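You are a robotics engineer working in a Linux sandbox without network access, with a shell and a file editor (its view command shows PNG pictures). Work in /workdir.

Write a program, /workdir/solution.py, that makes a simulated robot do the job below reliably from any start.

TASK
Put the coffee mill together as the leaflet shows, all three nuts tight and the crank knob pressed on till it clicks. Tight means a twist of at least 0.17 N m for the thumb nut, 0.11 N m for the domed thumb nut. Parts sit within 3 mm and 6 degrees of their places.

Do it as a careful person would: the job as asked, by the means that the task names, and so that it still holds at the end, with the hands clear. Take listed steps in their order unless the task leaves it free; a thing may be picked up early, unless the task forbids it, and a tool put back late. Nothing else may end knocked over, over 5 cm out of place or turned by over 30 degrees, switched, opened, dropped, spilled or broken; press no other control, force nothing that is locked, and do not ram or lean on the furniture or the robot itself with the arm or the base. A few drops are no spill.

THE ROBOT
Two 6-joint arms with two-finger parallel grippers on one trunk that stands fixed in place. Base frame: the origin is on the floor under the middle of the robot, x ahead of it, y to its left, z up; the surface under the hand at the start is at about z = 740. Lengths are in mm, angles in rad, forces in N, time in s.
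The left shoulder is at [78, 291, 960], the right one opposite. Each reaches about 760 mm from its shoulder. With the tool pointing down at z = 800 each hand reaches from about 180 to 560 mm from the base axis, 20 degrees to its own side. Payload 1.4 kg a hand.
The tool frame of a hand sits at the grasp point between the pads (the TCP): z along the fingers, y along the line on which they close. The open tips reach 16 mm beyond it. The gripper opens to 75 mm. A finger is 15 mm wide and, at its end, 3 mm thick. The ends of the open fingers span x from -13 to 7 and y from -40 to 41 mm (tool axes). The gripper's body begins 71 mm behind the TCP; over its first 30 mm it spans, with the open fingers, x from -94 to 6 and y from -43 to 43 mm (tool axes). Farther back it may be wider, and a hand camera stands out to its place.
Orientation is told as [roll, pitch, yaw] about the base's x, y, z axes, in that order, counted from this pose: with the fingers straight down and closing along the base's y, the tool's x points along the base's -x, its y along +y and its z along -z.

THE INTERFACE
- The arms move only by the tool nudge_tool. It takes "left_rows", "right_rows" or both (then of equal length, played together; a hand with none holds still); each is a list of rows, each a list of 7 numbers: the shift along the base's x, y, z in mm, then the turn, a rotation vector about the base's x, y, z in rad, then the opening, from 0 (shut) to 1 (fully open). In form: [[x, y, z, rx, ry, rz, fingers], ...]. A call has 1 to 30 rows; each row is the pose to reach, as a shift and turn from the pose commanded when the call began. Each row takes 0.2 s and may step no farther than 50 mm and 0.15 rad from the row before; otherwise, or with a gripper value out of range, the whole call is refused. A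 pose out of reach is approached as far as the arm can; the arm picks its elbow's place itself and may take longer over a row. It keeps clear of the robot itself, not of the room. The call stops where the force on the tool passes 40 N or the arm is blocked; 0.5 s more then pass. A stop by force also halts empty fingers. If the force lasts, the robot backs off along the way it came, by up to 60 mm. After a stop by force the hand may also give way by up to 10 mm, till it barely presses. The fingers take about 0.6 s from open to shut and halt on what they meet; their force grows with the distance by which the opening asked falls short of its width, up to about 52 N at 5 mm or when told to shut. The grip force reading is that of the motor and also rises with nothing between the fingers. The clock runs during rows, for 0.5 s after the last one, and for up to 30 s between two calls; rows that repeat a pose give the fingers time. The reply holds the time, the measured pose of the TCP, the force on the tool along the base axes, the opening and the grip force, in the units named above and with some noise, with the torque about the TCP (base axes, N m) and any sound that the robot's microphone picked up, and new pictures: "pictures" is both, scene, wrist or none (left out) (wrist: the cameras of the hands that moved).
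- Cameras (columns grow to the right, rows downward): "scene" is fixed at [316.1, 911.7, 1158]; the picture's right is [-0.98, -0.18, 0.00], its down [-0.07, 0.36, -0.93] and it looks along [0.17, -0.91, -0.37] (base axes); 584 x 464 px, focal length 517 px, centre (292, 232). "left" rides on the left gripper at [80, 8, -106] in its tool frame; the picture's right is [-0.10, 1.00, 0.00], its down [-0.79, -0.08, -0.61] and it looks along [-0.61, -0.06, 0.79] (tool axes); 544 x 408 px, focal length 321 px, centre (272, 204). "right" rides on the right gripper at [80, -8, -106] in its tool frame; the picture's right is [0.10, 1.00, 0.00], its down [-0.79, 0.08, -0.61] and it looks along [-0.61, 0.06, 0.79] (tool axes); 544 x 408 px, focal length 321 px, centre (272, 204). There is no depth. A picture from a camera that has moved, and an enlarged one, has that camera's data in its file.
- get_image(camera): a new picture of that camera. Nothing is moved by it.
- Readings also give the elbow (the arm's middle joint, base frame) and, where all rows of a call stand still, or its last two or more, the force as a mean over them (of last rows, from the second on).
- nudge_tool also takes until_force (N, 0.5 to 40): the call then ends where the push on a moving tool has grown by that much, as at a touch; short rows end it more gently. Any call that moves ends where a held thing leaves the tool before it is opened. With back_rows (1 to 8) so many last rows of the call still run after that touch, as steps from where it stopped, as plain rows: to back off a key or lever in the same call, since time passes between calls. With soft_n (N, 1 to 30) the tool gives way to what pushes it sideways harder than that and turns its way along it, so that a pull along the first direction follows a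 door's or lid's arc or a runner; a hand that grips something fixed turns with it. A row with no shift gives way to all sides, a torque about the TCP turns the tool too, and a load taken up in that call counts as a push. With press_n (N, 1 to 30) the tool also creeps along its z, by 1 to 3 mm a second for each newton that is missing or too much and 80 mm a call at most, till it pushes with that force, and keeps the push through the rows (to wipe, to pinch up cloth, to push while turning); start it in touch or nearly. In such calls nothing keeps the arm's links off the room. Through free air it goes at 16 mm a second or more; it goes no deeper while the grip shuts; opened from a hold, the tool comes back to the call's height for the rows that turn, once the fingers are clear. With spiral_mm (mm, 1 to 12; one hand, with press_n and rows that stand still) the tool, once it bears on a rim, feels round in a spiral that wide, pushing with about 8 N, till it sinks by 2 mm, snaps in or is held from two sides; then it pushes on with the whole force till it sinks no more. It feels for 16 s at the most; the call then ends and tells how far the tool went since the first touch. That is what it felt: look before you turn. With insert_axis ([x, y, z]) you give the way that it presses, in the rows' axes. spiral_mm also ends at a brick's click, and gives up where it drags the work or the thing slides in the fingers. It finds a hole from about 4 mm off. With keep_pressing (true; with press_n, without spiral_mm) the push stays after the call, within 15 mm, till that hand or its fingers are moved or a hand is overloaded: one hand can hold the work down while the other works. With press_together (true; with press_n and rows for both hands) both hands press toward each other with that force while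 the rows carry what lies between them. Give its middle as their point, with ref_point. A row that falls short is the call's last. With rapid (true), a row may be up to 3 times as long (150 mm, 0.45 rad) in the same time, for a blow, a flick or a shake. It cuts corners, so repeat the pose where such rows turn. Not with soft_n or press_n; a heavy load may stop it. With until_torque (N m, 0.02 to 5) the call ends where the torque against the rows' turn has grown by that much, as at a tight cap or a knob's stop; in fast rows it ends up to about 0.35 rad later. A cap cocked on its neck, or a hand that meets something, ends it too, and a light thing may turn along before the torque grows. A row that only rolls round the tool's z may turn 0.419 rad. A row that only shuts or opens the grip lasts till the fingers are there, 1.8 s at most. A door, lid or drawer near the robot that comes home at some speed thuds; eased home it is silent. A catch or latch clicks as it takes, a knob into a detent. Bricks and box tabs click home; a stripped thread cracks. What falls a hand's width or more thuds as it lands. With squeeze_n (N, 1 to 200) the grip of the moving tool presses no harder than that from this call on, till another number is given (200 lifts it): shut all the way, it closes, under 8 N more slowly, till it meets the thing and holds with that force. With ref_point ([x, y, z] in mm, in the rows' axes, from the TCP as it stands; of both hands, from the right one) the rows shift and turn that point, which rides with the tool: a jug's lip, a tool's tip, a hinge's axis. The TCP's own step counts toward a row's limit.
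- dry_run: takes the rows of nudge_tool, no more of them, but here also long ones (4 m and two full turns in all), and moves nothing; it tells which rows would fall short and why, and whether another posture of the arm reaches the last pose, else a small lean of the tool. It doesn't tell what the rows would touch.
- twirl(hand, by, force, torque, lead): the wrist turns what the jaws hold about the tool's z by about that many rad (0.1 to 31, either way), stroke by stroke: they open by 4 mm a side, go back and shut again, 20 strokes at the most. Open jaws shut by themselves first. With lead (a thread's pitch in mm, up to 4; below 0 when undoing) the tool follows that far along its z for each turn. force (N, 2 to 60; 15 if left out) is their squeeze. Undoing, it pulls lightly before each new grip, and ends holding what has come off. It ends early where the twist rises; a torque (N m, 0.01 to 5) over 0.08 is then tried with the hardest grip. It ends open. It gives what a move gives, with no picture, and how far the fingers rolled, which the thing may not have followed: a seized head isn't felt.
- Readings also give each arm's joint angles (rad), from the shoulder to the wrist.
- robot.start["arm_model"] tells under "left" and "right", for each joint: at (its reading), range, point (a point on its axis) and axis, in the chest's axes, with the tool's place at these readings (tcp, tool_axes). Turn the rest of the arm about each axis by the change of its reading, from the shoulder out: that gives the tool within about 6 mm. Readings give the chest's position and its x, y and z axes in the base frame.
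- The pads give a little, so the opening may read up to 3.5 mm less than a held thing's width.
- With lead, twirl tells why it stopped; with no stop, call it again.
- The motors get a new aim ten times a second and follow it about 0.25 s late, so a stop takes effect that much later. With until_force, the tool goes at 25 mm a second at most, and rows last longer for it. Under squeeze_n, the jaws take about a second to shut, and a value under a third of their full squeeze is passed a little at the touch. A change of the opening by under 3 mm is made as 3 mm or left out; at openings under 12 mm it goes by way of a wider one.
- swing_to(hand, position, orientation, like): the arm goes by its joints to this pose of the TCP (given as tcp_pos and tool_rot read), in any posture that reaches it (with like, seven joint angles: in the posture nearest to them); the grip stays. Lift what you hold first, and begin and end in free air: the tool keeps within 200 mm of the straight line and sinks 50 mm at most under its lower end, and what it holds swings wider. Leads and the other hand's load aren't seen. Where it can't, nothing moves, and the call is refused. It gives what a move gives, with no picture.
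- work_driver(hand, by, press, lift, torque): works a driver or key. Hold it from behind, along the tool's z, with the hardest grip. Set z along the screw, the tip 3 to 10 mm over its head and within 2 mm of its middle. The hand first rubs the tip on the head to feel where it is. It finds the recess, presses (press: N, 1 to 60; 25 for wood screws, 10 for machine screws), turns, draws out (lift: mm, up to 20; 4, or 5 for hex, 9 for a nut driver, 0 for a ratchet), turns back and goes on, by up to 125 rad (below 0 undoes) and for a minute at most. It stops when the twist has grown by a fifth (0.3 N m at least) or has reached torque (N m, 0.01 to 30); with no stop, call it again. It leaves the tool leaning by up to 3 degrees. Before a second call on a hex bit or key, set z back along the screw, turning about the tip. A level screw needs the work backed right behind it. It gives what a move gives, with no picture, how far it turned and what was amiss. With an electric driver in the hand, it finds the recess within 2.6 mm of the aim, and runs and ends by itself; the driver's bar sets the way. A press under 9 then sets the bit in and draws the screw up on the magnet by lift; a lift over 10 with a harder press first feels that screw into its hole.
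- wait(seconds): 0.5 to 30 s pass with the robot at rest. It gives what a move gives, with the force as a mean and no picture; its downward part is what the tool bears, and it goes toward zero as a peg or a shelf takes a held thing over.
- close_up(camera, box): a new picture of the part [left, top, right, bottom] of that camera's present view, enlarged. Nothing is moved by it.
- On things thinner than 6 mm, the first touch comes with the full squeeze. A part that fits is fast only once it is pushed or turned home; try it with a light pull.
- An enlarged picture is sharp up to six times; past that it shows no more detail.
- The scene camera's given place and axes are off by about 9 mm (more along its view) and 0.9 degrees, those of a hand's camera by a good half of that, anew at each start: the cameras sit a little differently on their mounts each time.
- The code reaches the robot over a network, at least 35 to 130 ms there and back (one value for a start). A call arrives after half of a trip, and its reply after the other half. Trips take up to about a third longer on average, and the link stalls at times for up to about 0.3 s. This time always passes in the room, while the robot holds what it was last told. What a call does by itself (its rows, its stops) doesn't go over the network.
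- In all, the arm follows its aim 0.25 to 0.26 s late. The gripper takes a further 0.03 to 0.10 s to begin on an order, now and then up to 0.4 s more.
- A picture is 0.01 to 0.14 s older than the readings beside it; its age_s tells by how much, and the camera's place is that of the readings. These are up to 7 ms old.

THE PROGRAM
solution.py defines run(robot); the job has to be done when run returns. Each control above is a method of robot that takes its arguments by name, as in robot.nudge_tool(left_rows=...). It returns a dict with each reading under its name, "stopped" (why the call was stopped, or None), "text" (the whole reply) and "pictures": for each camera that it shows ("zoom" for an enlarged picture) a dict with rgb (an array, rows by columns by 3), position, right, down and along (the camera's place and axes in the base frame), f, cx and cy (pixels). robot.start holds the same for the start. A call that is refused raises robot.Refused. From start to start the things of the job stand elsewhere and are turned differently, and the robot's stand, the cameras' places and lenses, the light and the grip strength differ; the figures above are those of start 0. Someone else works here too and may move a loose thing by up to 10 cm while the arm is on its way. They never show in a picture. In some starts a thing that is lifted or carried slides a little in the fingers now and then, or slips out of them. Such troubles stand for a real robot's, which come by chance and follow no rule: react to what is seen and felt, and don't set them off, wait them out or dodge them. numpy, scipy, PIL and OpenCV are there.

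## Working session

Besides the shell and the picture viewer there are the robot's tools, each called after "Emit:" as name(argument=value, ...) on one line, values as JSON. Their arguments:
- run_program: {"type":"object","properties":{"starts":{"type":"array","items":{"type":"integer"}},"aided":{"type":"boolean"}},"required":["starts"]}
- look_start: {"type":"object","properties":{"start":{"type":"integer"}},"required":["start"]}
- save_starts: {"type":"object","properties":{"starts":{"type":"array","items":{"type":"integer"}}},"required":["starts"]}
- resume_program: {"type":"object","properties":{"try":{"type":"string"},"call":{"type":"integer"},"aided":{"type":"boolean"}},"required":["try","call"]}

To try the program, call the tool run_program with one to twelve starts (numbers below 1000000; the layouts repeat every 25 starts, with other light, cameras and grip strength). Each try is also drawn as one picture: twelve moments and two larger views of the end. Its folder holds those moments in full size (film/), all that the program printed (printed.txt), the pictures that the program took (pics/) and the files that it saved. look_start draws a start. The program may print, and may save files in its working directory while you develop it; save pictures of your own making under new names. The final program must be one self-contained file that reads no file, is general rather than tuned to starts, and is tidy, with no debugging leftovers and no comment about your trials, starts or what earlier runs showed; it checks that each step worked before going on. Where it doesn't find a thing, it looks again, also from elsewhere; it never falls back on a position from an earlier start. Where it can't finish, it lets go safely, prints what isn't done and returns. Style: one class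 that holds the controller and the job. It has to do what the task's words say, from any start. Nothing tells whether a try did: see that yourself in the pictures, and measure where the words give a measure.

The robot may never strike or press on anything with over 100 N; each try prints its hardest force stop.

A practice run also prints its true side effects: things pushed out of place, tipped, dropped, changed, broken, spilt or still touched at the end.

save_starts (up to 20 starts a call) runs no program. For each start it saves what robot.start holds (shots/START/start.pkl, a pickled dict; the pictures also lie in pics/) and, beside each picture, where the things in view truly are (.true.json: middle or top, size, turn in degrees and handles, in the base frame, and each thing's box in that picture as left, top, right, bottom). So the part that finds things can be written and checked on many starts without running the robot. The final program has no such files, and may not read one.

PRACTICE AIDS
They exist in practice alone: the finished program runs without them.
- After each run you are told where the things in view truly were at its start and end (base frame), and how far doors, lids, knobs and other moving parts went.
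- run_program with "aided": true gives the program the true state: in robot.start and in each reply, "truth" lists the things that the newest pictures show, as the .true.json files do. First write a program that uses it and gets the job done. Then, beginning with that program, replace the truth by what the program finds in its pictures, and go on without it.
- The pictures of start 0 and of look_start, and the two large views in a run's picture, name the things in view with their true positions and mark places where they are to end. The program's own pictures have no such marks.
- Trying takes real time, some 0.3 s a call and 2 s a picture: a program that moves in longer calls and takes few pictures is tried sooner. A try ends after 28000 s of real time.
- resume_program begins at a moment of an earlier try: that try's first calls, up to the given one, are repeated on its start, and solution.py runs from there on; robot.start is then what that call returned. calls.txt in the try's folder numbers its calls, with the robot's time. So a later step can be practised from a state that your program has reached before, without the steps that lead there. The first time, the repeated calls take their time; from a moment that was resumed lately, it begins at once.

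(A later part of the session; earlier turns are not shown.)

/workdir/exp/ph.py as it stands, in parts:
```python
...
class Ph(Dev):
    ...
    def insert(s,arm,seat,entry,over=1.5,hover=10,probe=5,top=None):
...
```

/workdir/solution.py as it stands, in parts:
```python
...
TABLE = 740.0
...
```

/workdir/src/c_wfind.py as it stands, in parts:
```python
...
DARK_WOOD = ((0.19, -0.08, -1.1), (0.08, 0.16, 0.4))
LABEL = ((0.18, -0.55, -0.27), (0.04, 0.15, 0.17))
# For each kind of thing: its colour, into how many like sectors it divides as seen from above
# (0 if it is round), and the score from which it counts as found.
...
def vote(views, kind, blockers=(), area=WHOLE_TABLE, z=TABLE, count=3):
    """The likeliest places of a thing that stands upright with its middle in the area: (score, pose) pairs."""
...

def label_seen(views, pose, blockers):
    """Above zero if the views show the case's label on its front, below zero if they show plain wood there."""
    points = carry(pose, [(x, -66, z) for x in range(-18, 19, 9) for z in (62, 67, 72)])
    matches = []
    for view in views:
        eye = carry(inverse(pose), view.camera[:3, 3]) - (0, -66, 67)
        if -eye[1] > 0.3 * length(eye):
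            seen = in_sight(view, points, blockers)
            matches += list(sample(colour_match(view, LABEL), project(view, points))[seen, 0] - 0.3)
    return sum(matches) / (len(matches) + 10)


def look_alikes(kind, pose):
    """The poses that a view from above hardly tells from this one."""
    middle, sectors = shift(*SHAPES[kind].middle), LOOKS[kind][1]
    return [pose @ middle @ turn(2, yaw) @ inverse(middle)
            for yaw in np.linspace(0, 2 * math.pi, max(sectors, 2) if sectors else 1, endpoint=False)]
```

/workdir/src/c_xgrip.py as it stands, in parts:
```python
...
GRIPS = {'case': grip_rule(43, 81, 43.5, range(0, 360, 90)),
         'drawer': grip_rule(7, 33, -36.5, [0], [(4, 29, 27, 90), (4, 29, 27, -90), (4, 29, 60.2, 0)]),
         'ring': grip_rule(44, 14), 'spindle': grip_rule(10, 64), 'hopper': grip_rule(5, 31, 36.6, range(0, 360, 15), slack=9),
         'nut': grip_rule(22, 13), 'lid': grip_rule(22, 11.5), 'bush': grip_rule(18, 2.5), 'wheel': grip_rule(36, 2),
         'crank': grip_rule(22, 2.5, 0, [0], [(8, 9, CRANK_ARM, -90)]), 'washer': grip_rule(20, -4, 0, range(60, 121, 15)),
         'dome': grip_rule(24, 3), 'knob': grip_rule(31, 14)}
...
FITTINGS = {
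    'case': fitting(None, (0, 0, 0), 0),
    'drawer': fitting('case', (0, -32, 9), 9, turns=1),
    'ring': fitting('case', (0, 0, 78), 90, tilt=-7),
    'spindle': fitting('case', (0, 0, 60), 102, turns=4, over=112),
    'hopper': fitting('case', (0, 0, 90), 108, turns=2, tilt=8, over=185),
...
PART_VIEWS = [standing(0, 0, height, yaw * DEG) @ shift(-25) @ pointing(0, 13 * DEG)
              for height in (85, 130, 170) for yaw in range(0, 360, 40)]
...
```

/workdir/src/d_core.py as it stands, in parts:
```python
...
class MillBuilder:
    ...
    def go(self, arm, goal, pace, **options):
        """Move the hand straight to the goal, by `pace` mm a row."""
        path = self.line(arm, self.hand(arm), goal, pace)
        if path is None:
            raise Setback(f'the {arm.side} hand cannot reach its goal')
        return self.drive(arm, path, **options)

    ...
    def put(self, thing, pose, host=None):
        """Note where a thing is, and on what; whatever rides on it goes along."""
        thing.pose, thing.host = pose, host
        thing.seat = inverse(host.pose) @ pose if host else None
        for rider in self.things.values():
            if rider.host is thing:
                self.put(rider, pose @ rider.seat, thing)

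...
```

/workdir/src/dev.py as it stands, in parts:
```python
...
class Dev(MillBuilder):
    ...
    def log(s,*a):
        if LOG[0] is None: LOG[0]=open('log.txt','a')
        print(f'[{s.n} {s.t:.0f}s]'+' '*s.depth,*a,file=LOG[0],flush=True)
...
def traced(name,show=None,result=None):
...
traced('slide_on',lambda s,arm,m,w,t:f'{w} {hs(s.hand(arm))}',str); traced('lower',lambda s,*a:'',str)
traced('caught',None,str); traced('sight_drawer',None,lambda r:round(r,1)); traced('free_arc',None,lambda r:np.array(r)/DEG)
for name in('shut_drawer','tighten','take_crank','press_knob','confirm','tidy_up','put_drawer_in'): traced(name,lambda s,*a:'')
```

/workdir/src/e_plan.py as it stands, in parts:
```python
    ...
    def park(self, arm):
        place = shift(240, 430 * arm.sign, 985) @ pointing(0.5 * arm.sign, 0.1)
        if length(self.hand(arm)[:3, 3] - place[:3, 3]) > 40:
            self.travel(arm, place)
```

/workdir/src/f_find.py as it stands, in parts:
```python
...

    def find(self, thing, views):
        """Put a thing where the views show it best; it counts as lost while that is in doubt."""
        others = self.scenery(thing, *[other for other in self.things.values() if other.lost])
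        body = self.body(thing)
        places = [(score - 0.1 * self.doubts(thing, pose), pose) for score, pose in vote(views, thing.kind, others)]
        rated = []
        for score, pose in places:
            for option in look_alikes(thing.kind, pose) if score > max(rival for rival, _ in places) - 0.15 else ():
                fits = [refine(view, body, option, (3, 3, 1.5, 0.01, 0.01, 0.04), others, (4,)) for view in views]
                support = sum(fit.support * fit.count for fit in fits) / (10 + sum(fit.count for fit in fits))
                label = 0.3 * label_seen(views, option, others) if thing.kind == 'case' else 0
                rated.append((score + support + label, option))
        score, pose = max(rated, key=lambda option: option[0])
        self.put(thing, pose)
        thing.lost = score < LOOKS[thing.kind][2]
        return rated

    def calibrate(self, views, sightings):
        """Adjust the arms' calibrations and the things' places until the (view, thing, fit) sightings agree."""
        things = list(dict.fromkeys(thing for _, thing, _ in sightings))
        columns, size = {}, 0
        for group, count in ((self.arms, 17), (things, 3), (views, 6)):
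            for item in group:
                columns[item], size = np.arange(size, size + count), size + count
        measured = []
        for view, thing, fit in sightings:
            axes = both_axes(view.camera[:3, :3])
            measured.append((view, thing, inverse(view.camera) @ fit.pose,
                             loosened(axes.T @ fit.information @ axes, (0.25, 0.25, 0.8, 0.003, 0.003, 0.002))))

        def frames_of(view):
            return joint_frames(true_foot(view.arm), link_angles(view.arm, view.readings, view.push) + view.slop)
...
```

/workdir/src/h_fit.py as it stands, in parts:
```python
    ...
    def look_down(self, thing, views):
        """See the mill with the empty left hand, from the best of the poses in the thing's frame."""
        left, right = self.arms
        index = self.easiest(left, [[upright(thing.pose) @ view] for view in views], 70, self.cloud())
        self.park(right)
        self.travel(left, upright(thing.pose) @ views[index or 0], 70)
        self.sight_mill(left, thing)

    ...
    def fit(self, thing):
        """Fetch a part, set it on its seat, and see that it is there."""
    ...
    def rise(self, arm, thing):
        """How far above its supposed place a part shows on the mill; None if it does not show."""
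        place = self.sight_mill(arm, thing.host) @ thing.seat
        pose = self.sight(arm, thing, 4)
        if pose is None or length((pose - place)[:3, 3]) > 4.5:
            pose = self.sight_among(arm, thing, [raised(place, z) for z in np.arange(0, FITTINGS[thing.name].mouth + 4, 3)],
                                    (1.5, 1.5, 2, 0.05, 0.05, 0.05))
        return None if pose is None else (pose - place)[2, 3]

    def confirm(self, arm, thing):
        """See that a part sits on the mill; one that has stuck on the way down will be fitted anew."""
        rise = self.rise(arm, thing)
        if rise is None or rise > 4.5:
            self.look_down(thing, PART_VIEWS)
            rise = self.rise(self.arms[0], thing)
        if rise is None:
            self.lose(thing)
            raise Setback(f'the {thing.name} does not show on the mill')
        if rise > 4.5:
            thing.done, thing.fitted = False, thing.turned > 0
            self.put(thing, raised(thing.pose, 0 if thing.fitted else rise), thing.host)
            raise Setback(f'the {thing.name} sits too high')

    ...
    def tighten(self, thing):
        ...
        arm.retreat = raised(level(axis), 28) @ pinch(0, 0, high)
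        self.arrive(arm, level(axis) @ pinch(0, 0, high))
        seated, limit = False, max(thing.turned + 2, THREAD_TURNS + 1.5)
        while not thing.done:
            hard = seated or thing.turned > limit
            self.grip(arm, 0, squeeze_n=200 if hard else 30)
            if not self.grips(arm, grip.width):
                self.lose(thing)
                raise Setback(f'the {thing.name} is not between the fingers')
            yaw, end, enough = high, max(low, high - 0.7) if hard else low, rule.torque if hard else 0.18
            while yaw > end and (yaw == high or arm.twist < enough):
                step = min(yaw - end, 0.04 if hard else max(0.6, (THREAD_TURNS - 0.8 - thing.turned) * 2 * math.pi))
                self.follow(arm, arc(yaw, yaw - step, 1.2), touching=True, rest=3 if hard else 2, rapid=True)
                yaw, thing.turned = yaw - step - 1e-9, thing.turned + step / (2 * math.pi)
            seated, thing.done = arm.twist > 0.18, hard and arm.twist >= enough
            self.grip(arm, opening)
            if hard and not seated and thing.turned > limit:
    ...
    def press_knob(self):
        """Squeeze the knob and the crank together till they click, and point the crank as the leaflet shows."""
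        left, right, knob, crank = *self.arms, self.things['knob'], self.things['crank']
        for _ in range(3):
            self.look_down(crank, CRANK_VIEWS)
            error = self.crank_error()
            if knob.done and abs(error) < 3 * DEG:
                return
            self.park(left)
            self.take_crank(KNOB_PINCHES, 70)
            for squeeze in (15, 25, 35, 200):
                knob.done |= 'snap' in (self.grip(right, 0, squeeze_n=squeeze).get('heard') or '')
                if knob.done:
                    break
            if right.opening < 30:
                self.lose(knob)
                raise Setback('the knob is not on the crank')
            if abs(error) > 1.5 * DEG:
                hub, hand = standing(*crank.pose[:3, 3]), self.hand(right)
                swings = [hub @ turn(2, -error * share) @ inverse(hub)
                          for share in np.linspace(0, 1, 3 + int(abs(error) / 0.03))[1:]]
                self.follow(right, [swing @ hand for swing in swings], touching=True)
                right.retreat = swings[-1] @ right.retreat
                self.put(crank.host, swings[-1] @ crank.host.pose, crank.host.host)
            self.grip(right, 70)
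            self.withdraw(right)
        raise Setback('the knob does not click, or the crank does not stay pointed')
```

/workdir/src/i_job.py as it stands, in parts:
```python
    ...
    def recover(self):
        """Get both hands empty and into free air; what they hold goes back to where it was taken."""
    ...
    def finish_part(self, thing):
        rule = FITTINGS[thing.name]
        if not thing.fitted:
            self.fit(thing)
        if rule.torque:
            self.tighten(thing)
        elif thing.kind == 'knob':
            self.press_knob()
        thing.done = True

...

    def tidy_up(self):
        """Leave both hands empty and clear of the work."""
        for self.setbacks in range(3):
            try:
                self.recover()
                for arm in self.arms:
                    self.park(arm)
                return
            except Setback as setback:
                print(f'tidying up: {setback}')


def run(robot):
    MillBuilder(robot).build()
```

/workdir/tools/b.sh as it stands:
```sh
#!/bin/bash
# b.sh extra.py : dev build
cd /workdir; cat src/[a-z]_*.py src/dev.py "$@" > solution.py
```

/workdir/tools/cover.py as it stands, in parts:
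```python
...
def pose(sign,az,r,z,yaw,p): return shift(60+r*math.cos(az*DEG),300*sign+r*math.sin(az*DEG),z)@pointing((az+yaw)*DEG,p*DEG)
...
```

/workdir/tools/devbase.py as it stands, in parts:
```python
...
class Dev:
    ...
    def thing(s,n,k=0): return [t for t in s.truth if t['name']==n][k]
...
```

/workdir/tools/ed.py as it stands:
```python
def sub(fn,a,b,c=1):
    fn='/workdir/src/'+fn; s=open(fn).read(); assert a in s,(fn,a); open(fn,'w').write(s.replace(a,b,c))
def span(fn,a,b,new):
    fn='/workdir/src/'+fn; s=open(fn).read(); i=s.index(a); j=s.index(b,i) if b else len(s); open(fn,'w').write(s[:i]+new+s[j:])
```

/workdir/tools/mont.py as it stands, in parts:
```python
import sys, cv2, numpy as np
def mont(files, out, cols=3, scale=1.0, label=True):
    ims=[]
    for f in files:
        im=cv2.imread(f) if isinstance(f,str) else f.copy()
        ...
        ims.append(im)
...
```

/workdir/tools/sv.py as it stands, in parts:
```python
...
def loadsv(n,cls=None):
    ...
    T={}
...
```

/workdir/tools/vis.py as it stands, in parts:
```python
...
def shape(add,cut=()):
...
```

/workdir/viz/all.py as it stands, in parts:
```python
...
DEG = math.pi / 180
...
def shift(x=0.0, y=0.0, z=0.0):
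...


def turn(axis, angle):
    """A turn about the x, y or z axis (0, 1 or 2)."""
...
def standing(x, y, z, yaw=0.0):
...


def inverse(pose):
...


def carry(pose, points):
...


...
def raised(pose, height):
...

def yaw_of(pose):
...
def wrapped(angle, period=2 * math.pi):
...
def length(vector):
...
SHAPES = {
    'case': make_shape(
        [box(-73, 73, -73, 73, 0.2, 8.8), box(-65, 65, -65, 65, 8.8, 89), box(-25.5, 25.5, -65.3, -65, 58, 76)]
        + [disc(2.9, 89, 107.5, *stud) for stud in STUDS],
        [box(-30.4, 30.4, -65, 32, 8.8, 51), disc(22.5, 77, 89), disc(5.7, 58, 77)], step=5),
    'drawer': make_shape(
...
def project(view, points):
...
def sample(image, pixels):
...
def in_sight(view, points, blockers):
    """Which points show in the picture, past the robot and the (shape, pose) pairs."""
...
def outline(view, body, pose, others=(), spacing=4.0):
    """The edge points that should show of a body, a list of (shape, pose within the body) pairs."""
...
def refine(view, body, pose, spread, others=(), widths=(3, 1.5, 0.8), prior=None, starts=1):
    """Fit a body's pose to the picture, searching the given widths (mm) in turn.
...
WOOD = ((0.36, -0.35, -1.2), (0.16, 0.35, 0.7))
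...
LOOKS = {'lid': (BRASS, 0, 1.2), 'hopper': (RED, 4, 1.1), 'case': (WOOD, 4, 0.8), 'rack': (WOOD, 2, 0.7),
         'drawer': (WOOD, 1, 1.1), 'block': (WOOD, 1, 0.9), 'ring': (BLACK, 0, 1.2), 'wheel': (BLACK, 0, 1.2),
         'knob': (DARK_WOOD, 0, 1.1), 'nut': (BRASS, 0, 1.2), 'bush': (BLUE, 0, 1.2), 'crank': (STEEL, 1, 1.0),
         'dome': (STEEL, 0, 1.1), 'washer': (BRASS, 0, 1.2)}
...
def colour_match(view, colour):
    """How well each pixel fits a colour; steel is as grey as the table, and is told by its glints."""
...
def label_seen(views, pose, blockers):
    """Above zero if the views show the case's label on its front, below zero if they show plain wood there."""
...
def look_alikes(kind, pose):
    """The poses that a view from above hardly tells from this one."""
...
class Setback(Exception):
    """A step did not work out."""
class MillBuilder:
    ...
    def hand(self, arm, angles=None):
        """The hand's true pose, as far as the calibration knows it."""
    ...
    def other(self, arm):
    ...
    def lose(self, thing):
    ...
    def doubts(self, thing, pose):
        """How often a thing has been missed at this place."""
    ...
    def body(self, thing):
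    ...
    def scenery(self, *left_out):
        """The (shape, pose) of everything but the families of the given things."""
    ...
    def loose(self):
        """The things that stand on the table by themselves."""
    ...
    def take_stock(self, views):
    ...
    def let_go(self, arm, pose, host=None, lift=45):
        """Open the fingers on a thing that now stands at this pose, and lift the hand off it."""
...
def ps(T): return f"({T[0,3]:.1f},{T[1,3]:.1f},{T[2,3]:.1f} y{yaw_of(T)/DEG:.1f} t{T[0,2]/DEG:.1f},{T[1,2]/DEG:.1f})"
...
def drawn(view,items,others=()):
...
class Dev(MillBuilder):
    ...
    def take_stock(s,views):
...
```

```bash
cd /workdir; cat tools/t4.py; sed -n 1,234p src/c_vis.py
```

```text
from sv import *
class B(MillBuilder):
    def find(s,t,views,*a):
        r=super().find(t,views,*a); t.rated=sorted([x[0] for x in r],reverse=True); return r
for n in map(int,sys.argv[1:]):
    s,views,T,pegs=loadsv(n,B); t0=time.time(); s.take_stock(views); out=[]
    ks=[k for k in ('lid','hopper','case','drawer','ring') if k in T]
    A=np.array([T[k][:2,3] for k in ks]); Bp=np.array([s.things[k].pose[:2,3] for k in ks])
    H=(A-A.mean(0)).T@(Bp-Bp.mean(0)); th=math.atan2(H[0,1]-H[1,0],H[0,0]+H[1,1]); M=standing(*Bp.mean(0),0,th)@shift(*-A.mean(0)); es=[]
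    for t in s.loose():
        k=t.kind; tr=[M@T[q] for q in (k,k+'2') if q in T]; P=t.pose
        e=min((length(P[:2,3]-Q[:2,3]),wrapped(yaw_of(P)-yaw_of(Q),math.pi if k=='hopper' else 2*math.pi)/DEG if LOOKS[k][1] else 0) for Q in tr) if tr else (0,0); es.append(e[0])
        out.append(f'{k[:4]} '+'/'.join(f'{x*100:.0f}' for x in t.rated[:2])+('?' if t.lost else '')+(f' ERR({e[0]:.0f},{e[1]:.0f})' if e[0]>4 or abs(e[1])>4 else ''))
    print(n,f'e{np.median(es):.1f}',' '.join(out),f'{time.time()-t0:.0f}s',flush=True)
    pickle.dump(dict(M=M,cams=[(v.camera,v.tool) for v in views],T=T,things=s.things,cal=[a.calibration for a in s.arms]),open(f'/workdir/viz/cal{n}.pkl','wb'))
# ---------------------------------------------------------------- pictures

MARCH = np.r_[0.6, 1.2, 2, np.arange(3, 230, 2.5)]
FINGER_WIRE = np.array([(7.7, 2, 15.3), (7.7, 7.4, -12.7), (7.9, 22.4, -49.2), (8, 0, 15),
                        (-5.5, 0, 13.3), (-45.6, 1.8, -33.4)])


def make_view(picture, camera, tool, opening):
    """A hand camera's picture, with the poses of the camera and of the hand that hides part of it."""
    rgb = np.asarray(picture['rgb'])
    image = cv2.GaussianBlur(np.sqrt(rgb.astype(np.float32) * 255 + 400), (0, 0), 0.7)
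    return Record(rgb=rgb, image=image, f=picture['f'], centre=np.array([picture['cx'], picture['cy']]),
                  size=np.array(rgb.shape[1::-1]), camera=camera, tool=tool, opening=opening,
                  hulls=hand_hulls(round(opening))[:-1], field=None, tints=None)


def project(view, points):
    local = carry(inverse(view.camera), points)
    return local[..., :2] / np.maximum(local[..., 2:], 1) * view.f + view.centre


def sight_lines(view, pixels):
    flat = (np.asarray(pixels, float) - view.centre) / view.f
    return np.concatenate([flat, np.ones(flat.shape[:-1] + (1,))], -1) @ view.camera[:3, :3].T


def on_level(view, pixels, z):
    lines = sight_lines(view, pixels)
    return view.camera[:3, 3] + lines * ((z - view.camera[2, 3]) / np.minimum(lines[..., 2:], -1e-3))


def sample(image, pixels):
    pixels = (pixels - 0.5).astype(np.float32)
    return cv2.remap(image, pixels[..., 0], pixels[..., 1], cv2.INTER_LINEAR, borderMode=cv2.BORDER_REPLICATE)


def behind_shape(shape, pose, points, eye):
    back = inverse(pose)
    points = carry(back, points)
    lines = carry(back, eye) - points
    lines /= np.linalg.norm(lines, axis=1)[:, None]
    along = ((shape.middle - points) * lines).sum(1)
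    miss = np.linalg.norm(points + lines * along[:, None] - shape.middle, axis=1)
    hidden = (miss < shape.reach) & (along > -shape.reach)
    if hidden.any():
        steps = np.maximum(along[hidden] - shape.reach, 0)[:, None] + MARCH[MARCH < 2 * shape.reach]
        hidden[hidden] = filled(shape, points[hidden, None] + lines[hidden, None] * steps[..., None]).any(1)
    return hidden


def in_sight(view, points, blockers):
    """Which points show in the picture, past the robot and the (shape, pose) pairs."""
    pixels = project(view, points)
    eye, back = view.camera[:3, 3], inverse(view.tool)
    seen = ((pixels > 3) & (pixels < view.size - 3)).all(1) & ~behind_platform(points, eye)
    seen[seen] = ~behind_hulls(view.hulls, carry(back, points[seen]), carry(back, eye), 0.7)
    for shape, pose in blockers:
        seen[seen] = ~behind_shape(shape, pose, points[seen], eye)
    return seen


def edge_normals(view, points, directions):
    """Where edge points lie in the picture, the edges' normals there, and the pixels per mm along them."""
    pixels = project(view, points)
    along = (project(view, points + 0.05 * directions) - pixels) / 0.05
    stretch = np.linalg.norm(along, axis=1) + 1e-9
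    return pixels, np.c_[-along[:, 1], along[:, 0]] / stretch[:, None], stretch


def alone(shape):
    return [(shape, np.eye(4))]


def outline(view, body, pose, others=(), spacing=4.0):
    """The edge points that should show of a body, a list of (shape, pose within the body) pairs."""
    eye = view.camera[:3, 3]
    parts = [(shape, pose @ place) for shape, place in body]
    scale = view.f / min(length(carry(place, shape.middle) - eye) for shape, place in parts)
    points, directions = [], []
    for shape, place in parts:
        local = shape_edges(shape, carry(inverse(place), eye), spacing / scale)
        points.append(carry(place, local[0]))
        directions.append(local[1] @ place[:3, :3].T)
    points = np.concatenate(points)
    pixels, normals, stretch = edge_normals(view, points, np.concatenate(directions))
    seen = stretch > 0.2 * scale
    seen[seen] = in_sight(view, points[seen], [*parts, *others])
    return Record(points=points[seen], pixels=pixels[seen], normals=normals[seen], scale=scale)


def edges_across(view, pixels, normals, width):
    """The three strongest edges within `width` pixels along each normal: offsets and strengths."""
    steps = np.arange(-width - 2, width + 3)
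    line = pixels[:, None] + normals[:, None] * steps[:, None]
    aside = np.c_[normals[:, 1], -normals[:, 0]][:, None]
    profile = sum(sample(view.image, line + k * aside) for k in (-1.5, 0, 1.5)) / 3
    slope = np.linalg.norm(profile[:, 2:] - profile[:, :-2], axis=2) / 2
    before, here, after = slope[:, :-2], slope[:, 1:-1], slope[:, 2:]
    strength = np.where((here > before) & (here >= after), here, 0)
    offset = steps[2:-2] + 0.5 * (before - after) / np.minimum(before - 2 * here + after, -1e-6) * (strength > 0)
    best = np.argsort(-strength, 1)[:, :3]
    return np.take_along_axis(offset, best, 1), np.take_along_axis(strength, best, 1)


def pixel_effects(view, points, pixels, normals, origin):
    """How far each edge point moves along its normal for a twist about the origin."""
    depth = carry(inverse(view.camera), points)[:, 2:]
    slant = -((pixels - view.centre) / view.f * normals).sum(1)
    push = np.c_[normals, slant] * view.f / depth @ view.camera[:3, :3].T
    return np.c_[push, np.cross(points - origin, push)]


def match_edges(effects, offsets, strengths, stiffness, pull, width, blur, starts=1):
    """The twist that best lays the edge points on edges, against a spring that holds the prior.

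    Edges that run side by side are easily mistaken for each other; more starts guard against that.
    """
    leeway = np.linalg.inv(effects.T @ effects / len(effects) / (0.16 * width) ** 2 + stiffness)
    twists = np.random.default_rng(0).normal(size=(starts, 6)) @ np.linalg.cholesky(leeway).T
    twists[0] = 0
    quality, rows = np.clip((strengths - 1) / 8, 0, 1) ** 0.7, np.arange(len(effects))
    spreads = (np.geomspace(max(width * 0.6, blur), max(width * 0.25, blur), 7) if starts == 1
               else np.geomspace(max(width * 0.3, blur), 1.3 * blur, 10))
    for spread in spreads:
        fitness = quality / (1 + ((offsets - (twists @ effects.T)[..., None]) / spread) ** 2) ** 2
        best = fitness.argmax(2)
        weights = np.take_along_axis(fitness, best[..., None], 2)[..., 0] / (2 * blur) ** 2
        information = (effects.T * weights[:, None]) @ effects
        forces = (weights * offsets[rows, best]) @ effects + pull
        twists = np.linalg.solve(information + stiffness, forces[..., None])[..., 0]
    index = (weights.sum(1) * (2 * blur) ** 2 - (twists * (twists @ stiffness - 2 * pull)).sum(1)).argmax()
    hits = (np.abs(offsets - (effects @ twists[index])[:, None]) < 1.6 * blur) & (strengths > 2)
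    return twists[index], information[index], hits.any(1)


def refine(view, body, pose, spread, others=(), widths=(3, 1.5, 0.8), prior=None, starts=1):
    """Fit a body's pose to the picture, searching the given widths (mm) in turn.

    spread is the doubt, in the prior pose's own axes, of its three shifts and three turns.
    """
    prior = pose if prior is None else prior
    axes = both_axes(prior[:3, :3])
    stiffness = axes @ np.diag(np.array(spread, float) ** -2) @ axes.T
    for width in widths:
        edge = outline(view, body, pose, others)
        if len(edge.points) < 10:
            return Record(pose=pose, support=0.0, count=0, information=np.zeros((6, 6)), points=edge.points[:0],
                          hits=np.zeros(0))
        pixels, blur = max(2, round(width * edge.scale)), max(0.75, 0.22 * edge.scale)
        twist, information, hits = match_edges(
            pixel_effects(view, edge.points, edge.pixels, edge.normals, pose[:3, 3]),
            *edges_across(view, edge.pixels, edge.normals, pixels), stiffness, stiffness @ twist_between(pose, prior),
            pixels, blur, starts if width > 1 else 1)
        pose = displaced(pose, twist)
    return Record(pose=pose, support=hits.mean(), count=len(hits), information=information, points=edge.points, hits=hits)


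def likeliest(fits):
    """The fit whose edges show best where they differ from those of the other fits."""
    def evidence(fit):
        rest = np.concatenate([np.zeros((1, 3))] + [other.points for other in fits if other is not fit])
        return (fit.hits[cKDTree(rest).query(fit.points)[0] > 2.5] - 0.5).sum()
    return max(fits, key=evidence)


def edge_field(image, blur):
    """Edge direction at each pixel as a double angle, of length near one at any clear edge."""
    dx, dy = cv2.Sobel(image, cv2.CV_32F, 1, 0) / 8, cv2.Sobel(image, cv2.CV_32F, 0, 1) / 8
    cos, sin = (dx * dx - dy * dy).sum(2), (2 * dx * dy).sum(2)
    return cv2.GaussianBlur(np.dstack([cos, sin]) / (np.hypot(cos, sin) + 12)[..., None], (0, 0), blur)


def doubled(normals):
    return np.c_[normals[:, 0] ** 2 - normals[:, 1] ** 2, 2 * normals[:, 0] * normals[:, 1]]


def seek(view, body, pose, radius, others=()):
    """Slide a body across the line of sight, by up to `radius` mm, to where it best meets edges."""
    edge = outline(view, body, pose, others)
    if len(edge.points) < 10:
        return pose
    if view.field is None:
        view.field = edge_field(view.image, max(1.2, 0.4 * edge.scale))
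    reach = int(radius * edge.scale) + 1
    field = np.pad(view.field, ((reach, reach), (reach, reach), (0, 0)))
    score = np.zeros((2 * reach + 1, 2 * reach + 1), np.float32)
    for (u, v), direction in zip(edge.pixels.astype(int), doubled(edge.normals).astype(np.float32)):
        score += field[v:v + 2 * reach + 1, u:u + 2 * reach + 1] @ direction
    step = np.array(cv2.minMaxLoc(score)[3]) - reach
    depth = carry(inverse(view.camera), edge.points)[:, 2].mean()
    return shift(*view.camera[:3, :2] @ step * depth / view.f) @ pose


def finger_edges(opening, camera_y):
    """Points on the fingers' edges that the hand's own camera sees, with their directions."""
    found = []
    for side in (-1, 1):
        wire = FINGER_WIRE * (1, side, 1) + (0, side * opening / 2, 0)
        runs = [(0, 1), (1, 2)] + [(3, 4), (4, 5)] * int(side * camera_y < opening / 2 - 6)
        found += [segment(0.93 * wire[a] + 0.07 * wire[b], 0.13 * wire[a] + 0.87 * wire[b], 1.5) for a, b in runs]
    return np.concatenate([f[0] for f in found]), np.concatenate([f[1] for f in found])


def fit_mount(views, mount):
    """Where the camera sits on the hand, from pictures of its fingers at several openings."""
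    views = [copy.copy(view) for view in views]
    wires = [finger_edges(view.opening, mount[1, 3]) for view in views]
    grid = np.stack(np.meshgrid(*[np.arange(-14, 14.1, 1.0)] * 3), -1).reshape(-1, 3)
    score = -(grid ** 2).sum(1) / 100
    for view, (points, directions) in zip(views, wires):
        view.camera = mount
        normals = edge_normals(view, points[::2], directions[::2])[1]
        seen = sample(edge_field(view.image, 1.2), project(view, points[::2] - grid[:, None]))
        score += (seen * doubled(normals)).sum((1, 2))
    twist = np.r_[grid[score.argmax()], 0, 0, 0]
    stiffness = np.diag(CALIBRATION_SPREAD[11:] ** -2)
    for width in (4, 3, 2, 2):
        parts = []
        for view, (points, directions) in zip(views, wires):
            view.camera = displaced(mount, twist)
            pixels, normals, _ = edge_normals(view, points, directions)
            parts.append((-pixel_effects(view, points, pixels, normals, view.camera[:3, 3]),
                          *edges_across(view, pixels, normals, width)))
        step, information, hits = match_edges(*map(np.concatenate, zip(*parts)), stiffness, -stiffness @ twist,
                                              width, 0.75)
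        twist = twist + step
    return Record(twist=twist, information=information, support=hits.mean())


def loosened(information, spread):
    """The information that is left of a fit when errors of this size come on top."""
    return np.linalg.solve(np.eye(6) + information @ np.diag(np.square(spread)), information)
```

```bash
cd /workdir/tools; cat > t20.py <<'E'
from sv import *
class B(MillBuilder):
    def find(s,t,views,*a):
        r=super().find(t,views,*a); t.rated=sorted([x[0] for x in r],reverse=True); return r
for n in map(int,sys.argv[1:]):
    s,views,T,pegs=loadsv(n,B); t0=time.time(); s.take_stock(views); out=[]
    ks=[k for k in ('lid','hopper','case','drawer','ring') if k in T]
    A=np.array([T[k][:2,3] for k in ks]); Bp=np.array([s.things[k].pose[:2,3] for k in ks])
    H=(A-A.mean(0)).T@(Bp-Bp.mean(0)); th=math.atan2(H[0,1]-H[1,0],H[0,0]+H[1,1]); M=standing(*Bp.mean(0),0,th)@shift(*-A.mean(0)); es=[]
    for t in s.loose():
        k=t.kind; tr=[M@T[q] for q in (k,k+'2') if q in T]; P=t.pose
        e=min((length(P[:2,3]-Q[:2,3]),wrapped(yaw_of(P)-yaw_of(Q),math.pi if k=='hopper' else 2*math.pi)/DEG if LOOKS[k][1] else 0) for Q in tr) if tr else (0,0); es.append(e[0])
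        if t.lost or e[0]>4 or abs(e[1])>4: out.append(f'{k[:4]} '+'/'.join(f'{x*100:.0f}' for x in t.rated[:2])+('?' if t.lost else '')+f' ERR({e[0]:.0f},{e[1]:.0f})')
    pickle.dump(dict(M=M,cams=[(v.camera,v.tool) for v in views],T=T,things=s.things,cal=[a.calibration for a in s.arms]),open(f'/workdir/viz/cal{n}.pkl','wb'))
    c=s.things['case']; others=s.scenery(c); k0=round(wrapped(yaw_of(M@T['case'])-yaw_of(c.pose))/(math.pi/2)); opts=look_alikes('case',c.pose@turn(2,k0*math.pi/2))
    ev=np.zeros(4); sup=np.zeros((4,2))
    for v in views:
        fits=[refine(v,s.body(c),o,(3,3,1.5,.01,.01,.04),others,(3,1.5)) for o in opts]
        for i,f in enumerate(fits):
            rest=np.concatenate([np.zeros((1,3))]+[g.points for g in fits if g is not f])
            if f.count: ev[i]+=(f.hits[cKDTree(rest).query(f.points)[0]>2.5]-.4).sum(); sup[i]+=f.support*f.count,f.count
    print(n,f'yaw{yaw_of(T["case"])/DEG:.0f}','rated',np.array(c.rated[:4])*100,'sup',sup[:,0]/sup[:,1]*100,'ev',ev.round(),'lab',np.array([label_seen(views,o,others) for o in opts])*100,' '.join(out),flush=True)
E
(OMP_NUM_THREADS=1 python t20.py $(seq 100 111) > /tmp/a.txt 2>&1 & OMP_NUM_THREADS=1 python t20.py $(seq 112 123) > /tmp/b.txt 2>&1; wait); cat /tmp/a.txt /tmp/b.txt | sed -E 's/\.[0-9]? / /g; s/\.[0-9]?\]/]/g; s/\[ +/[/g; s/  +/ /g'
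```

```text
Still running in the background as job /tmp/bash_jobs.1000/306affd4870a (pid 8952).
```

```bash
cat /tmp/bash_jobs.1000/306affd4870a/stdout
```

```text
100 yaw-173 rated [133 116 113 103] sup [84 71 83 79] ev [48 37 75 1] lab [33 -25 -22 0 ] 
101 yaw81 rated [128 117 116 115 ] sup [87 78 82 78] ev [0 13 107 24] lab [0 -17 -25 -20] 
102 yaw-8 rated [136 126 124 111] sup [85 77 84 72] ev [233 0 31 43] lab [21 0 -16 -26] 
103 yaw26 rated [128 117 114 104] sup [86 78 83 71] ev [97 0 64 17] lab [28 0 -21 -25] 
104 yaw155 rated [138 132 127 122] sup [90 79 88 82] ev [82 68 116 19] lab [7 -22 -25 0 ] cran 110/107 ERR(799,-138)
105 yaw-91 rated [137 120 107 104 ] sup [83 71 83 73] ev [299 22 0 5] lab [54 -20 0 -17] 
106 yaw-99 rated [144 133 120 116] sup [85 75 86 77] ev [265 13 48 -11] lab [37 -25 0 -17] 
107 yaw-102 rated [143 127 116 113] sup [83 74 82 75] ev [300 70 0 12] lab [53 -23 0 -15] 
108 yaw-94 rated [142 133 119 116] sup [86 77 87 77] ev [329 34 0 -5] lab [38 -24 0 -15] 
109 yaw-91 rated [141 133 118 118] sup [85 76 86 76] ev [293 21 1 22] lab [31 -19 0 -21] 
110 yaw-91 rated [116 109 95 95 ] sup [84 72 84 72] ev [318 42 1 -9] lab [30 -23 0 -21] 
111 yaw-91 rated [145 137 125 120] sup [85 75 86 77] ev [339 5 5 17] lab [31 -23 0 -17] 
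112 yaw-92 rated [126 124 112 106] sup [88 75 89 79] ev [266 -5 0 5] lab [20 -25 0 -17] 
113 yaw-5 rated [133 126 125 116] sup [83 76 82 73] ev [263 4 36 15] lab [11 0 -20 -21] 
114 yaw-89 rated [129 121 109 105] sup [83 72 84 75] ev [329 -19 1 5] lab [31 -23 0 -16] 
115 yaw-95 rated [142 133 118 115] sup [87 76 88 77] ev [260 29 11 6] lab [33 -25 0 -19] 
116 yaw111 rated [130 117 113 112] sup [87 74 80 76] ev [0 19 61 8] lab [0 -20 -25 -22] 
117 yaw5 rated [144 133 132 121] sup [87 80 86 74] ev [201 0 107 -11] lab [26 0 -19 -20] 
118 yaw166 rated [146 134 132 121] sup [89 76 87 81] ev [75 76 101 0] lab [12 -24 -23 0 ] 
119 yaw168 rated [136 126 121 114] sup [86 77 84 82] ev [99 78 140 1] lab [25 -25 -24 0 ] 
120 yaw-90 rated [128 122 111 107] sup [86 74 87 77] ev [302 -23 53 14] lab [33 -25 0 -17] 
121 yaw-90 rated [115 111 103 101] sup [83 75 85 77] ev [324 23 0 5] lab [-16 -22 0 -22] case 115/112 ERR(5,179) draw 159/129 ERR(5,-1) ring 113/78? ERR(9,0) whee 199 ERR(10,0) bloc 146/123 ERR(12,-2) knob 150/88 ERR(11,0) nut 187 ERR(10,0) nut 132/92 ERR(6,0) bush 186 ERR(8,0) cran 151/129 ERR(4,-1) dome 156 ERR(8,0)
122 yaw-15 rated [118 118 117 108] sup [86 79 86 73] ev [222 -6 49 -3] lab [4 0 -19 -21] 
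123 yaw-95 rated [148 141 125 122] sup [88 78 89 80 ] ev [256 42 36 40] lab [32 -24 0 -20] 
```

```bash
cd /workdir/tools; cat > t21.py <<'E'
from sv import *
def load(n):
    s,views,T,pegs=loadsv(n); d=pickle.load(open(f'/workdir/viz/cal{n}.pkl','rb')); s.things=d['things']
    for v,(c,t) in zip(views,d['cams']): v.camera,v.tool=c,t
    for t in s.things.values(): t.shape=SHAPES[t.kind]
    for a,c in zip(s.arms,d['cal']): a.calibration=c
    return s,views,{k:d['M']@p for k,p in T.items()}
if __name__=='__main__':
  for n in map(int,sys.argv[1:]):
    s,views,T=load(n)
    c=s.things['case']; others=s.scenery(c); k0=round(wrapped(yaw_of(T['case'])-yaw_of(c.pose))/(math.pi/2)); opts=look_alikes('case',c.pose@turn(2,k0*math.pi/2))
    ev=np.zeros((4,2)); dk=[[] for _ in range(4)]
    for v in views:
        fits=[refine(v,s.body(c),o,(3,3,1.5,.01,.01,.04),others,(3,)) for o in opts]
        for i,f in enumerate(fits):
            rest=np.concatenate([np.zeros((1,3))]+[g.points for j,g in enumerate(fits) if j==(i+2)%4])
            if f.count: h=f.hits[cKDTree(rest).query(f.points)[0]>2.5]; ev[i]+=h.sum(),len(h)
            P=carry(f.pose,[(x,-66,z) for x in (-20,0,20,-46,46) for z in (25,35,44)]); eye=carry(inverse(f.pose),v.camera[:3,3])-(0,-66,30)
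            if -eye[1]>.3*length(eye):
                ok=in_sight(v,P,others); colour_match(v,WOOD); L=sample(v.tints,project(v,P)[None])[0,:,2]
                if ok[:9].sum()>2 and ok[9:].sum()>2: dk[i].append(L[:9][ok[:9]].mean()-L[9:][ok[9:]].mean())
    print(n,f'yaw{yaw_of(T["case"])/DEG:.0f}',' '.join(f'{a/max(b,1)*100:.0f}/{b:.0f}' for a,b in ev),'dark',' '.join(f'{np.mean(d)*100:.0f}/{len(d)}' if d else '-' for d in dk),flush=True)
E
(OMP_NUM_THREADS=1 python t21.py $(seq 100 111) > /tmp/a.txt 2>&1 & OMP_NUM_THREADS=1 python t21.py $(seq 112 123) > /tmp/b.txt 2>&1; wait); cat /tmp/a.txt /tmp/b.txt; cat > t22.py <<'E'
from t21 import *
s,views,T=load(104); c=s.things['crank']; print(ps(c.pose),ps(T['crank']))
L=sorted(views,key=lambda v:-len(outline(v,s.body(c),c.pose).points))[:2]; c2=T['crank']; L+=sorted(views,key=lambda v:-len(outline(v,s.body(c),c2).points))[:2]
ims=[drawn(v,[(c.shape,c.pose)]) for v in L]
s,views,T=load(121); print([a.calibration*np.r_[[1]*3,[57]*8,[1]*3,[57]*3] for a in s.arms]); ims+=[drawn(views[i],s.scenery()) for i in (5,10)]
cv2.imwrite('../viz/a.png',np.vstack([np.hstack(ims[:3]),np.hstack(ims[3:])]))
E
python t22.py
```

```text
100 yaw-173 78/143 48/721 65/289 82/22 dark -95/1 -2/7 -8/3 -
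101 yaw81 94/108 64/290 67/630 67/324 dark - -3/2 -9/6 -10/2
102 yaw-9 90/577 89/100 72/260 51/735 dark -71/4 - -4/1 -8/5
103 yaw26 93/249 91/64 62/397 46/667 dark -112/3 - -10/2 -3/7
104 yaw155 93/236 55/651 70/508 70/230 dark -58/2 -1/5 -9/5 -
105 yaw-93 90/676 59/353 84/79 69/149 dark -125/7 6/3 - -14/1
106 yaw-99 85/648 49/608 94/173 54/256 dark -111/4 -1/5 - -3/1
107 yaw-102 89/712 59/525 92/77 62/239 dark -115/6 -3/3 - -5/1
108 yaw-94 89/752 58/443 96/83 56/280 dark -127/5 2/4 - -7/2
109 yaw-90 86/788 65/333 95/130 64/369 dark -120/6 -1/3 - -2/2
110 yaw-93 90/735 58/506 93/94 50/315 dark -115/6 0/3 - 5/2
111 yaw-92 87/802 49/511 90/88 60/303 dark -110/5 -1/5 - -2/1
112 yaw-92 91/569 41/546 95/39 61/129 dark -164/2 -6/6 - -3/1
113 yaw-5 87/623 82/87 71/235 52/543 dark -112/5 - -7/2 -1/4
114 yaw-88 86/771 42/528 80/69 53/282 dark -106/4 -1/4 - -2/1
115 yaw-94 91/523 48/426 76/49 48/189 dark -124/3 -1/4 - -4/2
116 yaw111 91/78 51/542 53/764 54/342 dark - -1/5 -6/7 -2/3
117 yaw5 92/434 92/49 76/408 41/648 dark -89/4 - -6/2 -4/4
118 yaw167 89/259 57/762 71/508 91/103 dark -61/1 -1/6 -7/3 -
119 yaw168 86/360 59/806 71/682 93/135 dark -99/2 -2/6 -7/5 -
120 yaw-87 89/692 43/522 97/146 58/255 dark -126/3 -3/5 - 2/1
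121 yaw-90 86/879 60/497 93/152 67/302 dark -117/6 -5/3 - -4/2
122 yaw-16 88/541 60/156 77/234 46/676 dark -114/5 - -12/2 -3/5
123 yaw-96 91/603 60/450 92/184 68/333 dark -107/4 -4/4 - 1/2
(582.4,-389.3,740.0 y90.5 t0.0,0.0) (230.2,327.8,740.0 y-131.1 t0.0,0.0)
[array([-2.7,  4. ,  1.4,  0.1, -0.3, -1.3,  0.5, -0.1, -0.1,  1.4,  2.8, -2.3, -1. ,  1.4,  0.4, -0.1,  0. ]), array([ 2.7, -4. ,  4.3, -0.1, -1.1, -1.1,  1.1,  1.6,  2.3,  1.5, -4.4, -4.5, -3.2,  8.5, -0. , -0.4,  0.2])]
```

View /workdir/viz/a.png

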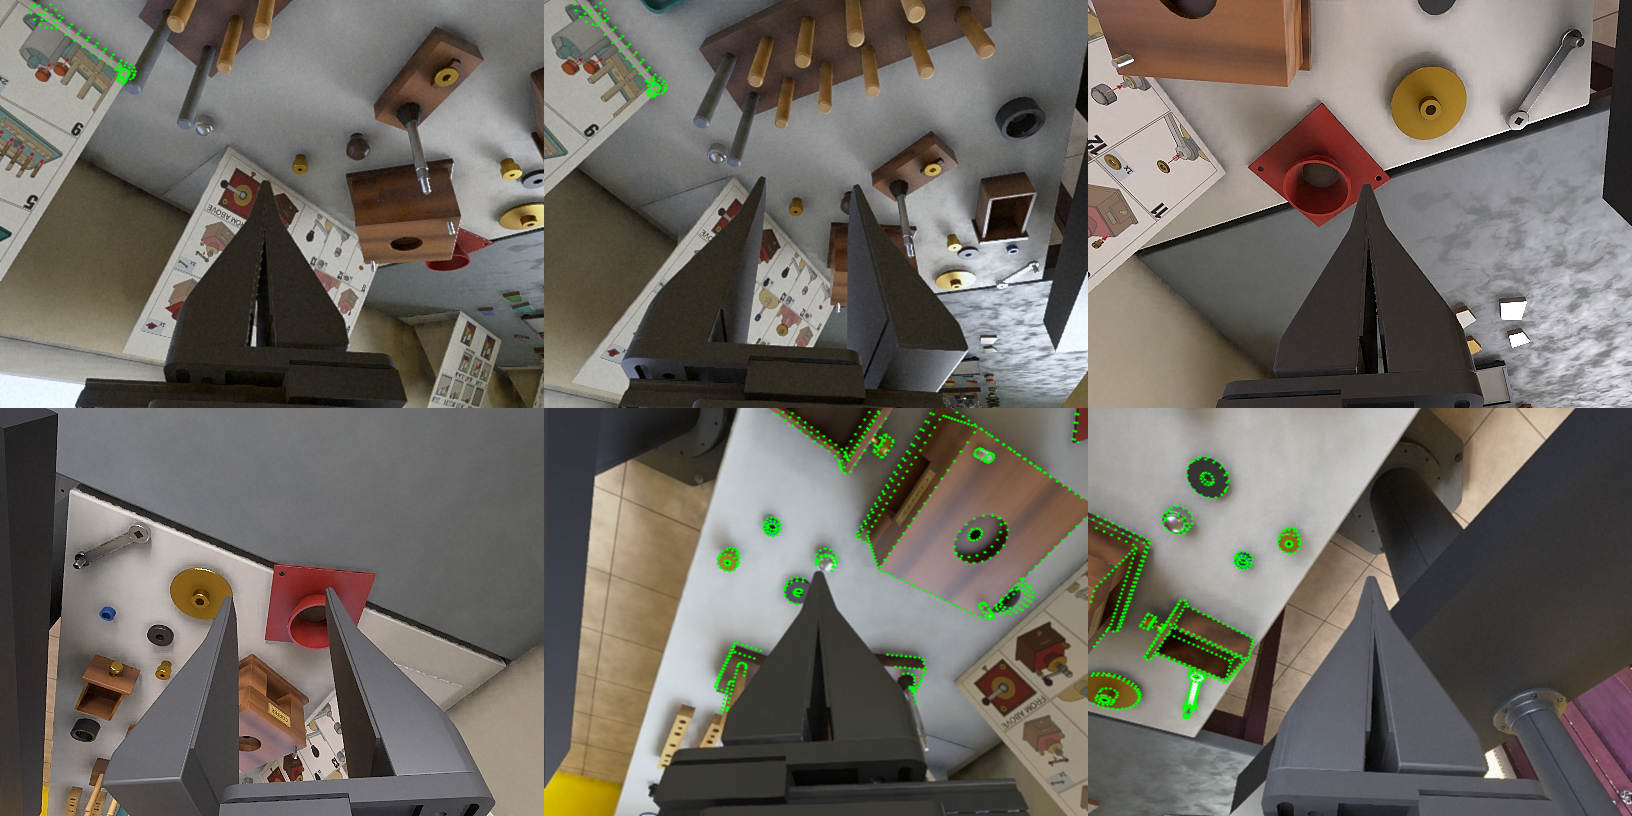

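```bash
cd /workdir; python - <<'E'
import sys; sys.path.insert(0,'tools')
from ed import *
span('c_wfind.py','def label_seen(','def look_alikes(','''def opening_seen(views, pose, blockers):
    """Above zero if the views show the case's dark opening in its front, below zero if they show plain wood there."""
    points = carry(pose, [(x, -66, z) for x in (-20, 0, 20, -46, 46) for z in (25, 35, 44)])
    middle, marks = np.arange(len(points)) < 9, []
    for view in views:
        eye = carry(inverse(pose), view.camera[:3, 3]) - (0, -66, 30)
        seen = in_sight(view, points, blockers)
        if -eye[1] > 0.3 * length(eye) and min(seen[middle].sum(), seen[~middle].sum()) > 2:
            light = np.log(sample(view.rgb, project(view, points)[None])[0, :, 1] + 4.0)
            marks.append(np.clip(light[seen & ~middle].mean() - light[seen & middle].mean() - 0.35, -0.35, 0.6))
    return sum(marks) / (len(marks) + 0.5)


''')
sub('c_wfind.py','LABEL = ((0.18, -0.55, -0.27), (0.04, 0.15, 0.17))\n','')
span('f_find.py','    def find(self','    def calibrate(','''    def find(self, thing, views):
        """Put a thing where the views show it best; it counts as lost while that is in doubt."""
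        others = self.scenery(thing, *[other for other in self.things.values() if other.lost])
        body, hopper = self.body(thing), self.things.get('hopper')
        top = hopper if hopper and hopper.host is thing else thing
        height = (top.pose - thing.pose)[2, 3]
        company = [other.pose[:2, 3] for other in self.loose()
                   if other is not thing and other.kind in GRIPS and not other.lost]
        places = []
        for score, pose in vote(views, top.kind, others, z=TABLE + height):
            apart = min(length(pose[:2, 3] - place) for place in company) if len(company) > 4 else 0
            places.append((score - 0.1 * self.doubts(thing, pose) - np.clip(apart - 140, 0, 150) / 500,
                           raised(pose, -height)))
        rated = []
        for score, pose in places:
            for option in look_alikes(thing.kind, pose) if score > max(rival for rival, _ in places) - 0.15 else ():
                fits = [refine(view, body, option, (3, 3, 1.5, 0.01, 0.01, 0.04), others, (4,)) for view in views]
                support = sum(fit.support * fit.count for fit in fits) / (10 + sum(fit.count for fit in fits))
                if thing.kind == 'case':
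                    support += 0.6 * (opening_seen(views, option, others) if len(body) == 1
                                      else math.cos(yaw_of(option) - yaw_of(thing.pose)) / 4)
                rated.append((score + support, option))
        score, pose = max(rated, key=lambda option: option[0])
        rivals = [rival for rival, option in rated
                  if length(carry(option, thing.shape.middle) - carry(pose, thing.shape.middle)) > 30]
        self.put(thing, pose)
        thing.lost = score < LOOKS[thing.kind][2] or thing.kind in GRIPS and thing.kind != 'nut' and max(
            rivals, default=0) > score - 0.08
        return rated

''')
E
grep -n "rack" src/*.py | grep -v "^src/dev" | cut -c1-170; cd tools; sed -i 's/^    c=s.things\[.case.\]; others.*$/    print(n,np.array(s.things["case"].rated[:3])*100,*out,flush=True); continue/' t20.py; (OMP_NUM_THREADS=1 python t20.py 104 122 112 > /tmp/a.txt 2>&1 & OMP_NUM_THREADS=1 python t20.py 121 101 116 > /tmp/b.txt 2>&1; wait); cat /tmp/a.txt /tmp/b.txt
```

```text
src/a_geom.py:253:    'rack': make_shape(
src/c_wfind.py:17:LOOKS = {'lid': (BRASS, 0, 1.2), 'hopper': (RED, 4, 1.1), 'case': (WOOD, 4, 0.8), 'rack': (WOOD, 2, 0.7),
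src/f_find.py:139:                              (('rack', 'block', 'knob', 'first nut', 'second nut', 'bush', 'crank', 'dome'), 5)):
src/f_find.py:147:                    for view in views for thing in self.loose() if not thing.lost and thing.kind != 'rack']
104 [145.1 132.  121.1] cran 107/105? ERR(13,-3)
122 [144.  118.1 111.4] nut 118/68? ERR(5,0)
112 [152.9 124.5 104.3]
121 [149.9 115.3  95.4] case 150/115 ERR(5,-2) draw 159/129 ERR(5,-1) ring 113/78? ERR(9,0) whee 199 ERR(10,0) bloc 133/109 ERR(12,-2) knob 154 ERR(11,0) nut 188 ERR(10,0) nut 132 ERR(6,0) bush 186 ERR(8,0) cran 150/128 ERR(4,-1) dome 157 ERR(8,0)
101 [128.9 110.3 108.6]
116 [130.5 108.3 104.7]
```

```bash
cd /workdir/tools; cat > t22.py <<'E'
from t21 import *
for n in (121,122):
  s,views,T=load(n)
  for t in s.loose():
    k=t.kind; tr=[T[q] for q in (k,k+'2') if q in T]
    if tr: Q=min(tr,key=lambda Q:length((Q-t.pose)[:2,3])); print(k,Q[:2,3].round(),(t.pose-Q)[:2,3],end=' | ')
  print()
E
python t22.py
```

```text
lid [396. 364.] [-0.5  1.5] | hopper [553. 358.] [ 0.3 -3.1] | case [485. 163.] [-4.4 -1.6] | drawer [326. 188.] [-4.6  2.6] | ring [613. 107.] [9.2 0.7] | wheel [387.  -9.] [-9.9  0.1] | block [593. -66.] [-10.2  -5.9] | knob [433. -70.] [-11.3  -1.5] | nut [293.   1.] [-9.7  3.1] | nut [597. 166.] [-4.6 -4.3] | bush [322.  56.] [-7.6  2.5] | crank [301. 268.] [-2.5  3.6] | dome [396.  48.] [-8.2  0.1] | 
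lid [322. 310.] [-0.6  0.4] | hopper [488. 332.] [0.7 0.3] | case [473. 148.] [ 0.5 -0.2] | drawer [210. 316.] [-0.3  0.4] | ring [315. 134.] [-0.3 -0.8] | wheel [226.  43.] [-1.3 -0.8] | block [408.  -2.] [ 0.8 -1.9] | knob [238. -56.] [-1.5 -2. ] | nut [ 190. -111.] [-1.6 -1.5] | nut [ 555. -127.] [ 0.8 -4.7] | bush [406. -94.] [-0.2 -2.1] | crank [339. 468.] [-0.8  1.4] | dome [491.   4.] [-0.3 -1.9] | 
```

```bash
cd /workdir; python - <<'E'
import sys; sys.path.insert(0,'tools')
from ed import *
sub('h_fit.py','''                self.lose(thing)
                raise Setback(f'the {thing.name} is not between the fingers')''','''                raise Setback(f'the {thing.name} is not between the fingers')''')
sub('h_fit.py','''                self.lose(knob)
''','')
sub('h_fit.py','np.arange(0, FITTINGS[thing.name].mouth + 4, 3)','np.arange(-6, FITTINGS[thing.name].mouth + 4, 3)')
sub('i_job.py','''        if not thing.fitted:
            self.fit(thing)
''','''        if thing.fitted:
            self.look_down(thing, PART_VIEWS)
            self.confirm(self.arms[0], thing)
        else:
            self.fit(thing)
''')
span('i_job.py','    def tidy_up(','def run(','''    def abandon(self, arm):
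        """Lower what the hand holds straight down till it bears on something, and leave it there."""
        height = (self.hand(arm) @ arm.grasp)[2, 3] - TABLE
        with contextlib.suppress(Setback):
            self.go(arm, raised(self.hand(arm), -height), 5, touching=True, until_force=18)
        self.let_go(arm, self.hand(arm) @ arm.grasp)

    def tidy_up(self):
        """Leave both hands empty and clear of the work."""
        for self.setbacks in range(4):
            self.shyness = 0.0
            try:
                for arm in self.arms:
                    if arm.held and self.setbacks > 1:
                        self.abandon(arm)
                self.recover()
                for arm in self.arms:
                    self.park(arm)
                return
            except Setback as setback:
                print(f'tidying up: {setback}')


''')
sub('dev.py',"traced('caught',None,str);","traced('caught',None,str); traced('rise',None,lambda r:r and round(r,1));")
E
cat exp/full.py; cd tools; (OMP_NUM_THREADS=1 timeout 550 python dry.py 113 &  OMP_NUM_THREADS=1 timeout 550 python dry.py 115; wait)
```

```text
def run(robot):
    s=Dev(robot)
    try: s.build()
    except Exception: s.log('CRASH',traceback.format_exc()); print(traceback.format_exc()[-600:])
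    s.log('END',f'cpu {time.process_time()-s.cpu:.0f}'); s.scene(s.things['case'].pose[:3,3]+(0,0,110),130); s.log(*[n+s.tr(n) for n in s.truth])
113 1315s cpu52 relays 3 casemoves 2 setbacks 0 poor 0 crash 0 The coffee mill is put together.
115 1283s cpu61 relays 2 casemoves 1 setbacks 0 poor 0 crash 0 The coffee mill is put together.
```

```bash
cd /workdir; tools/b.sh exp/full.py
```

```text
(no output)
```

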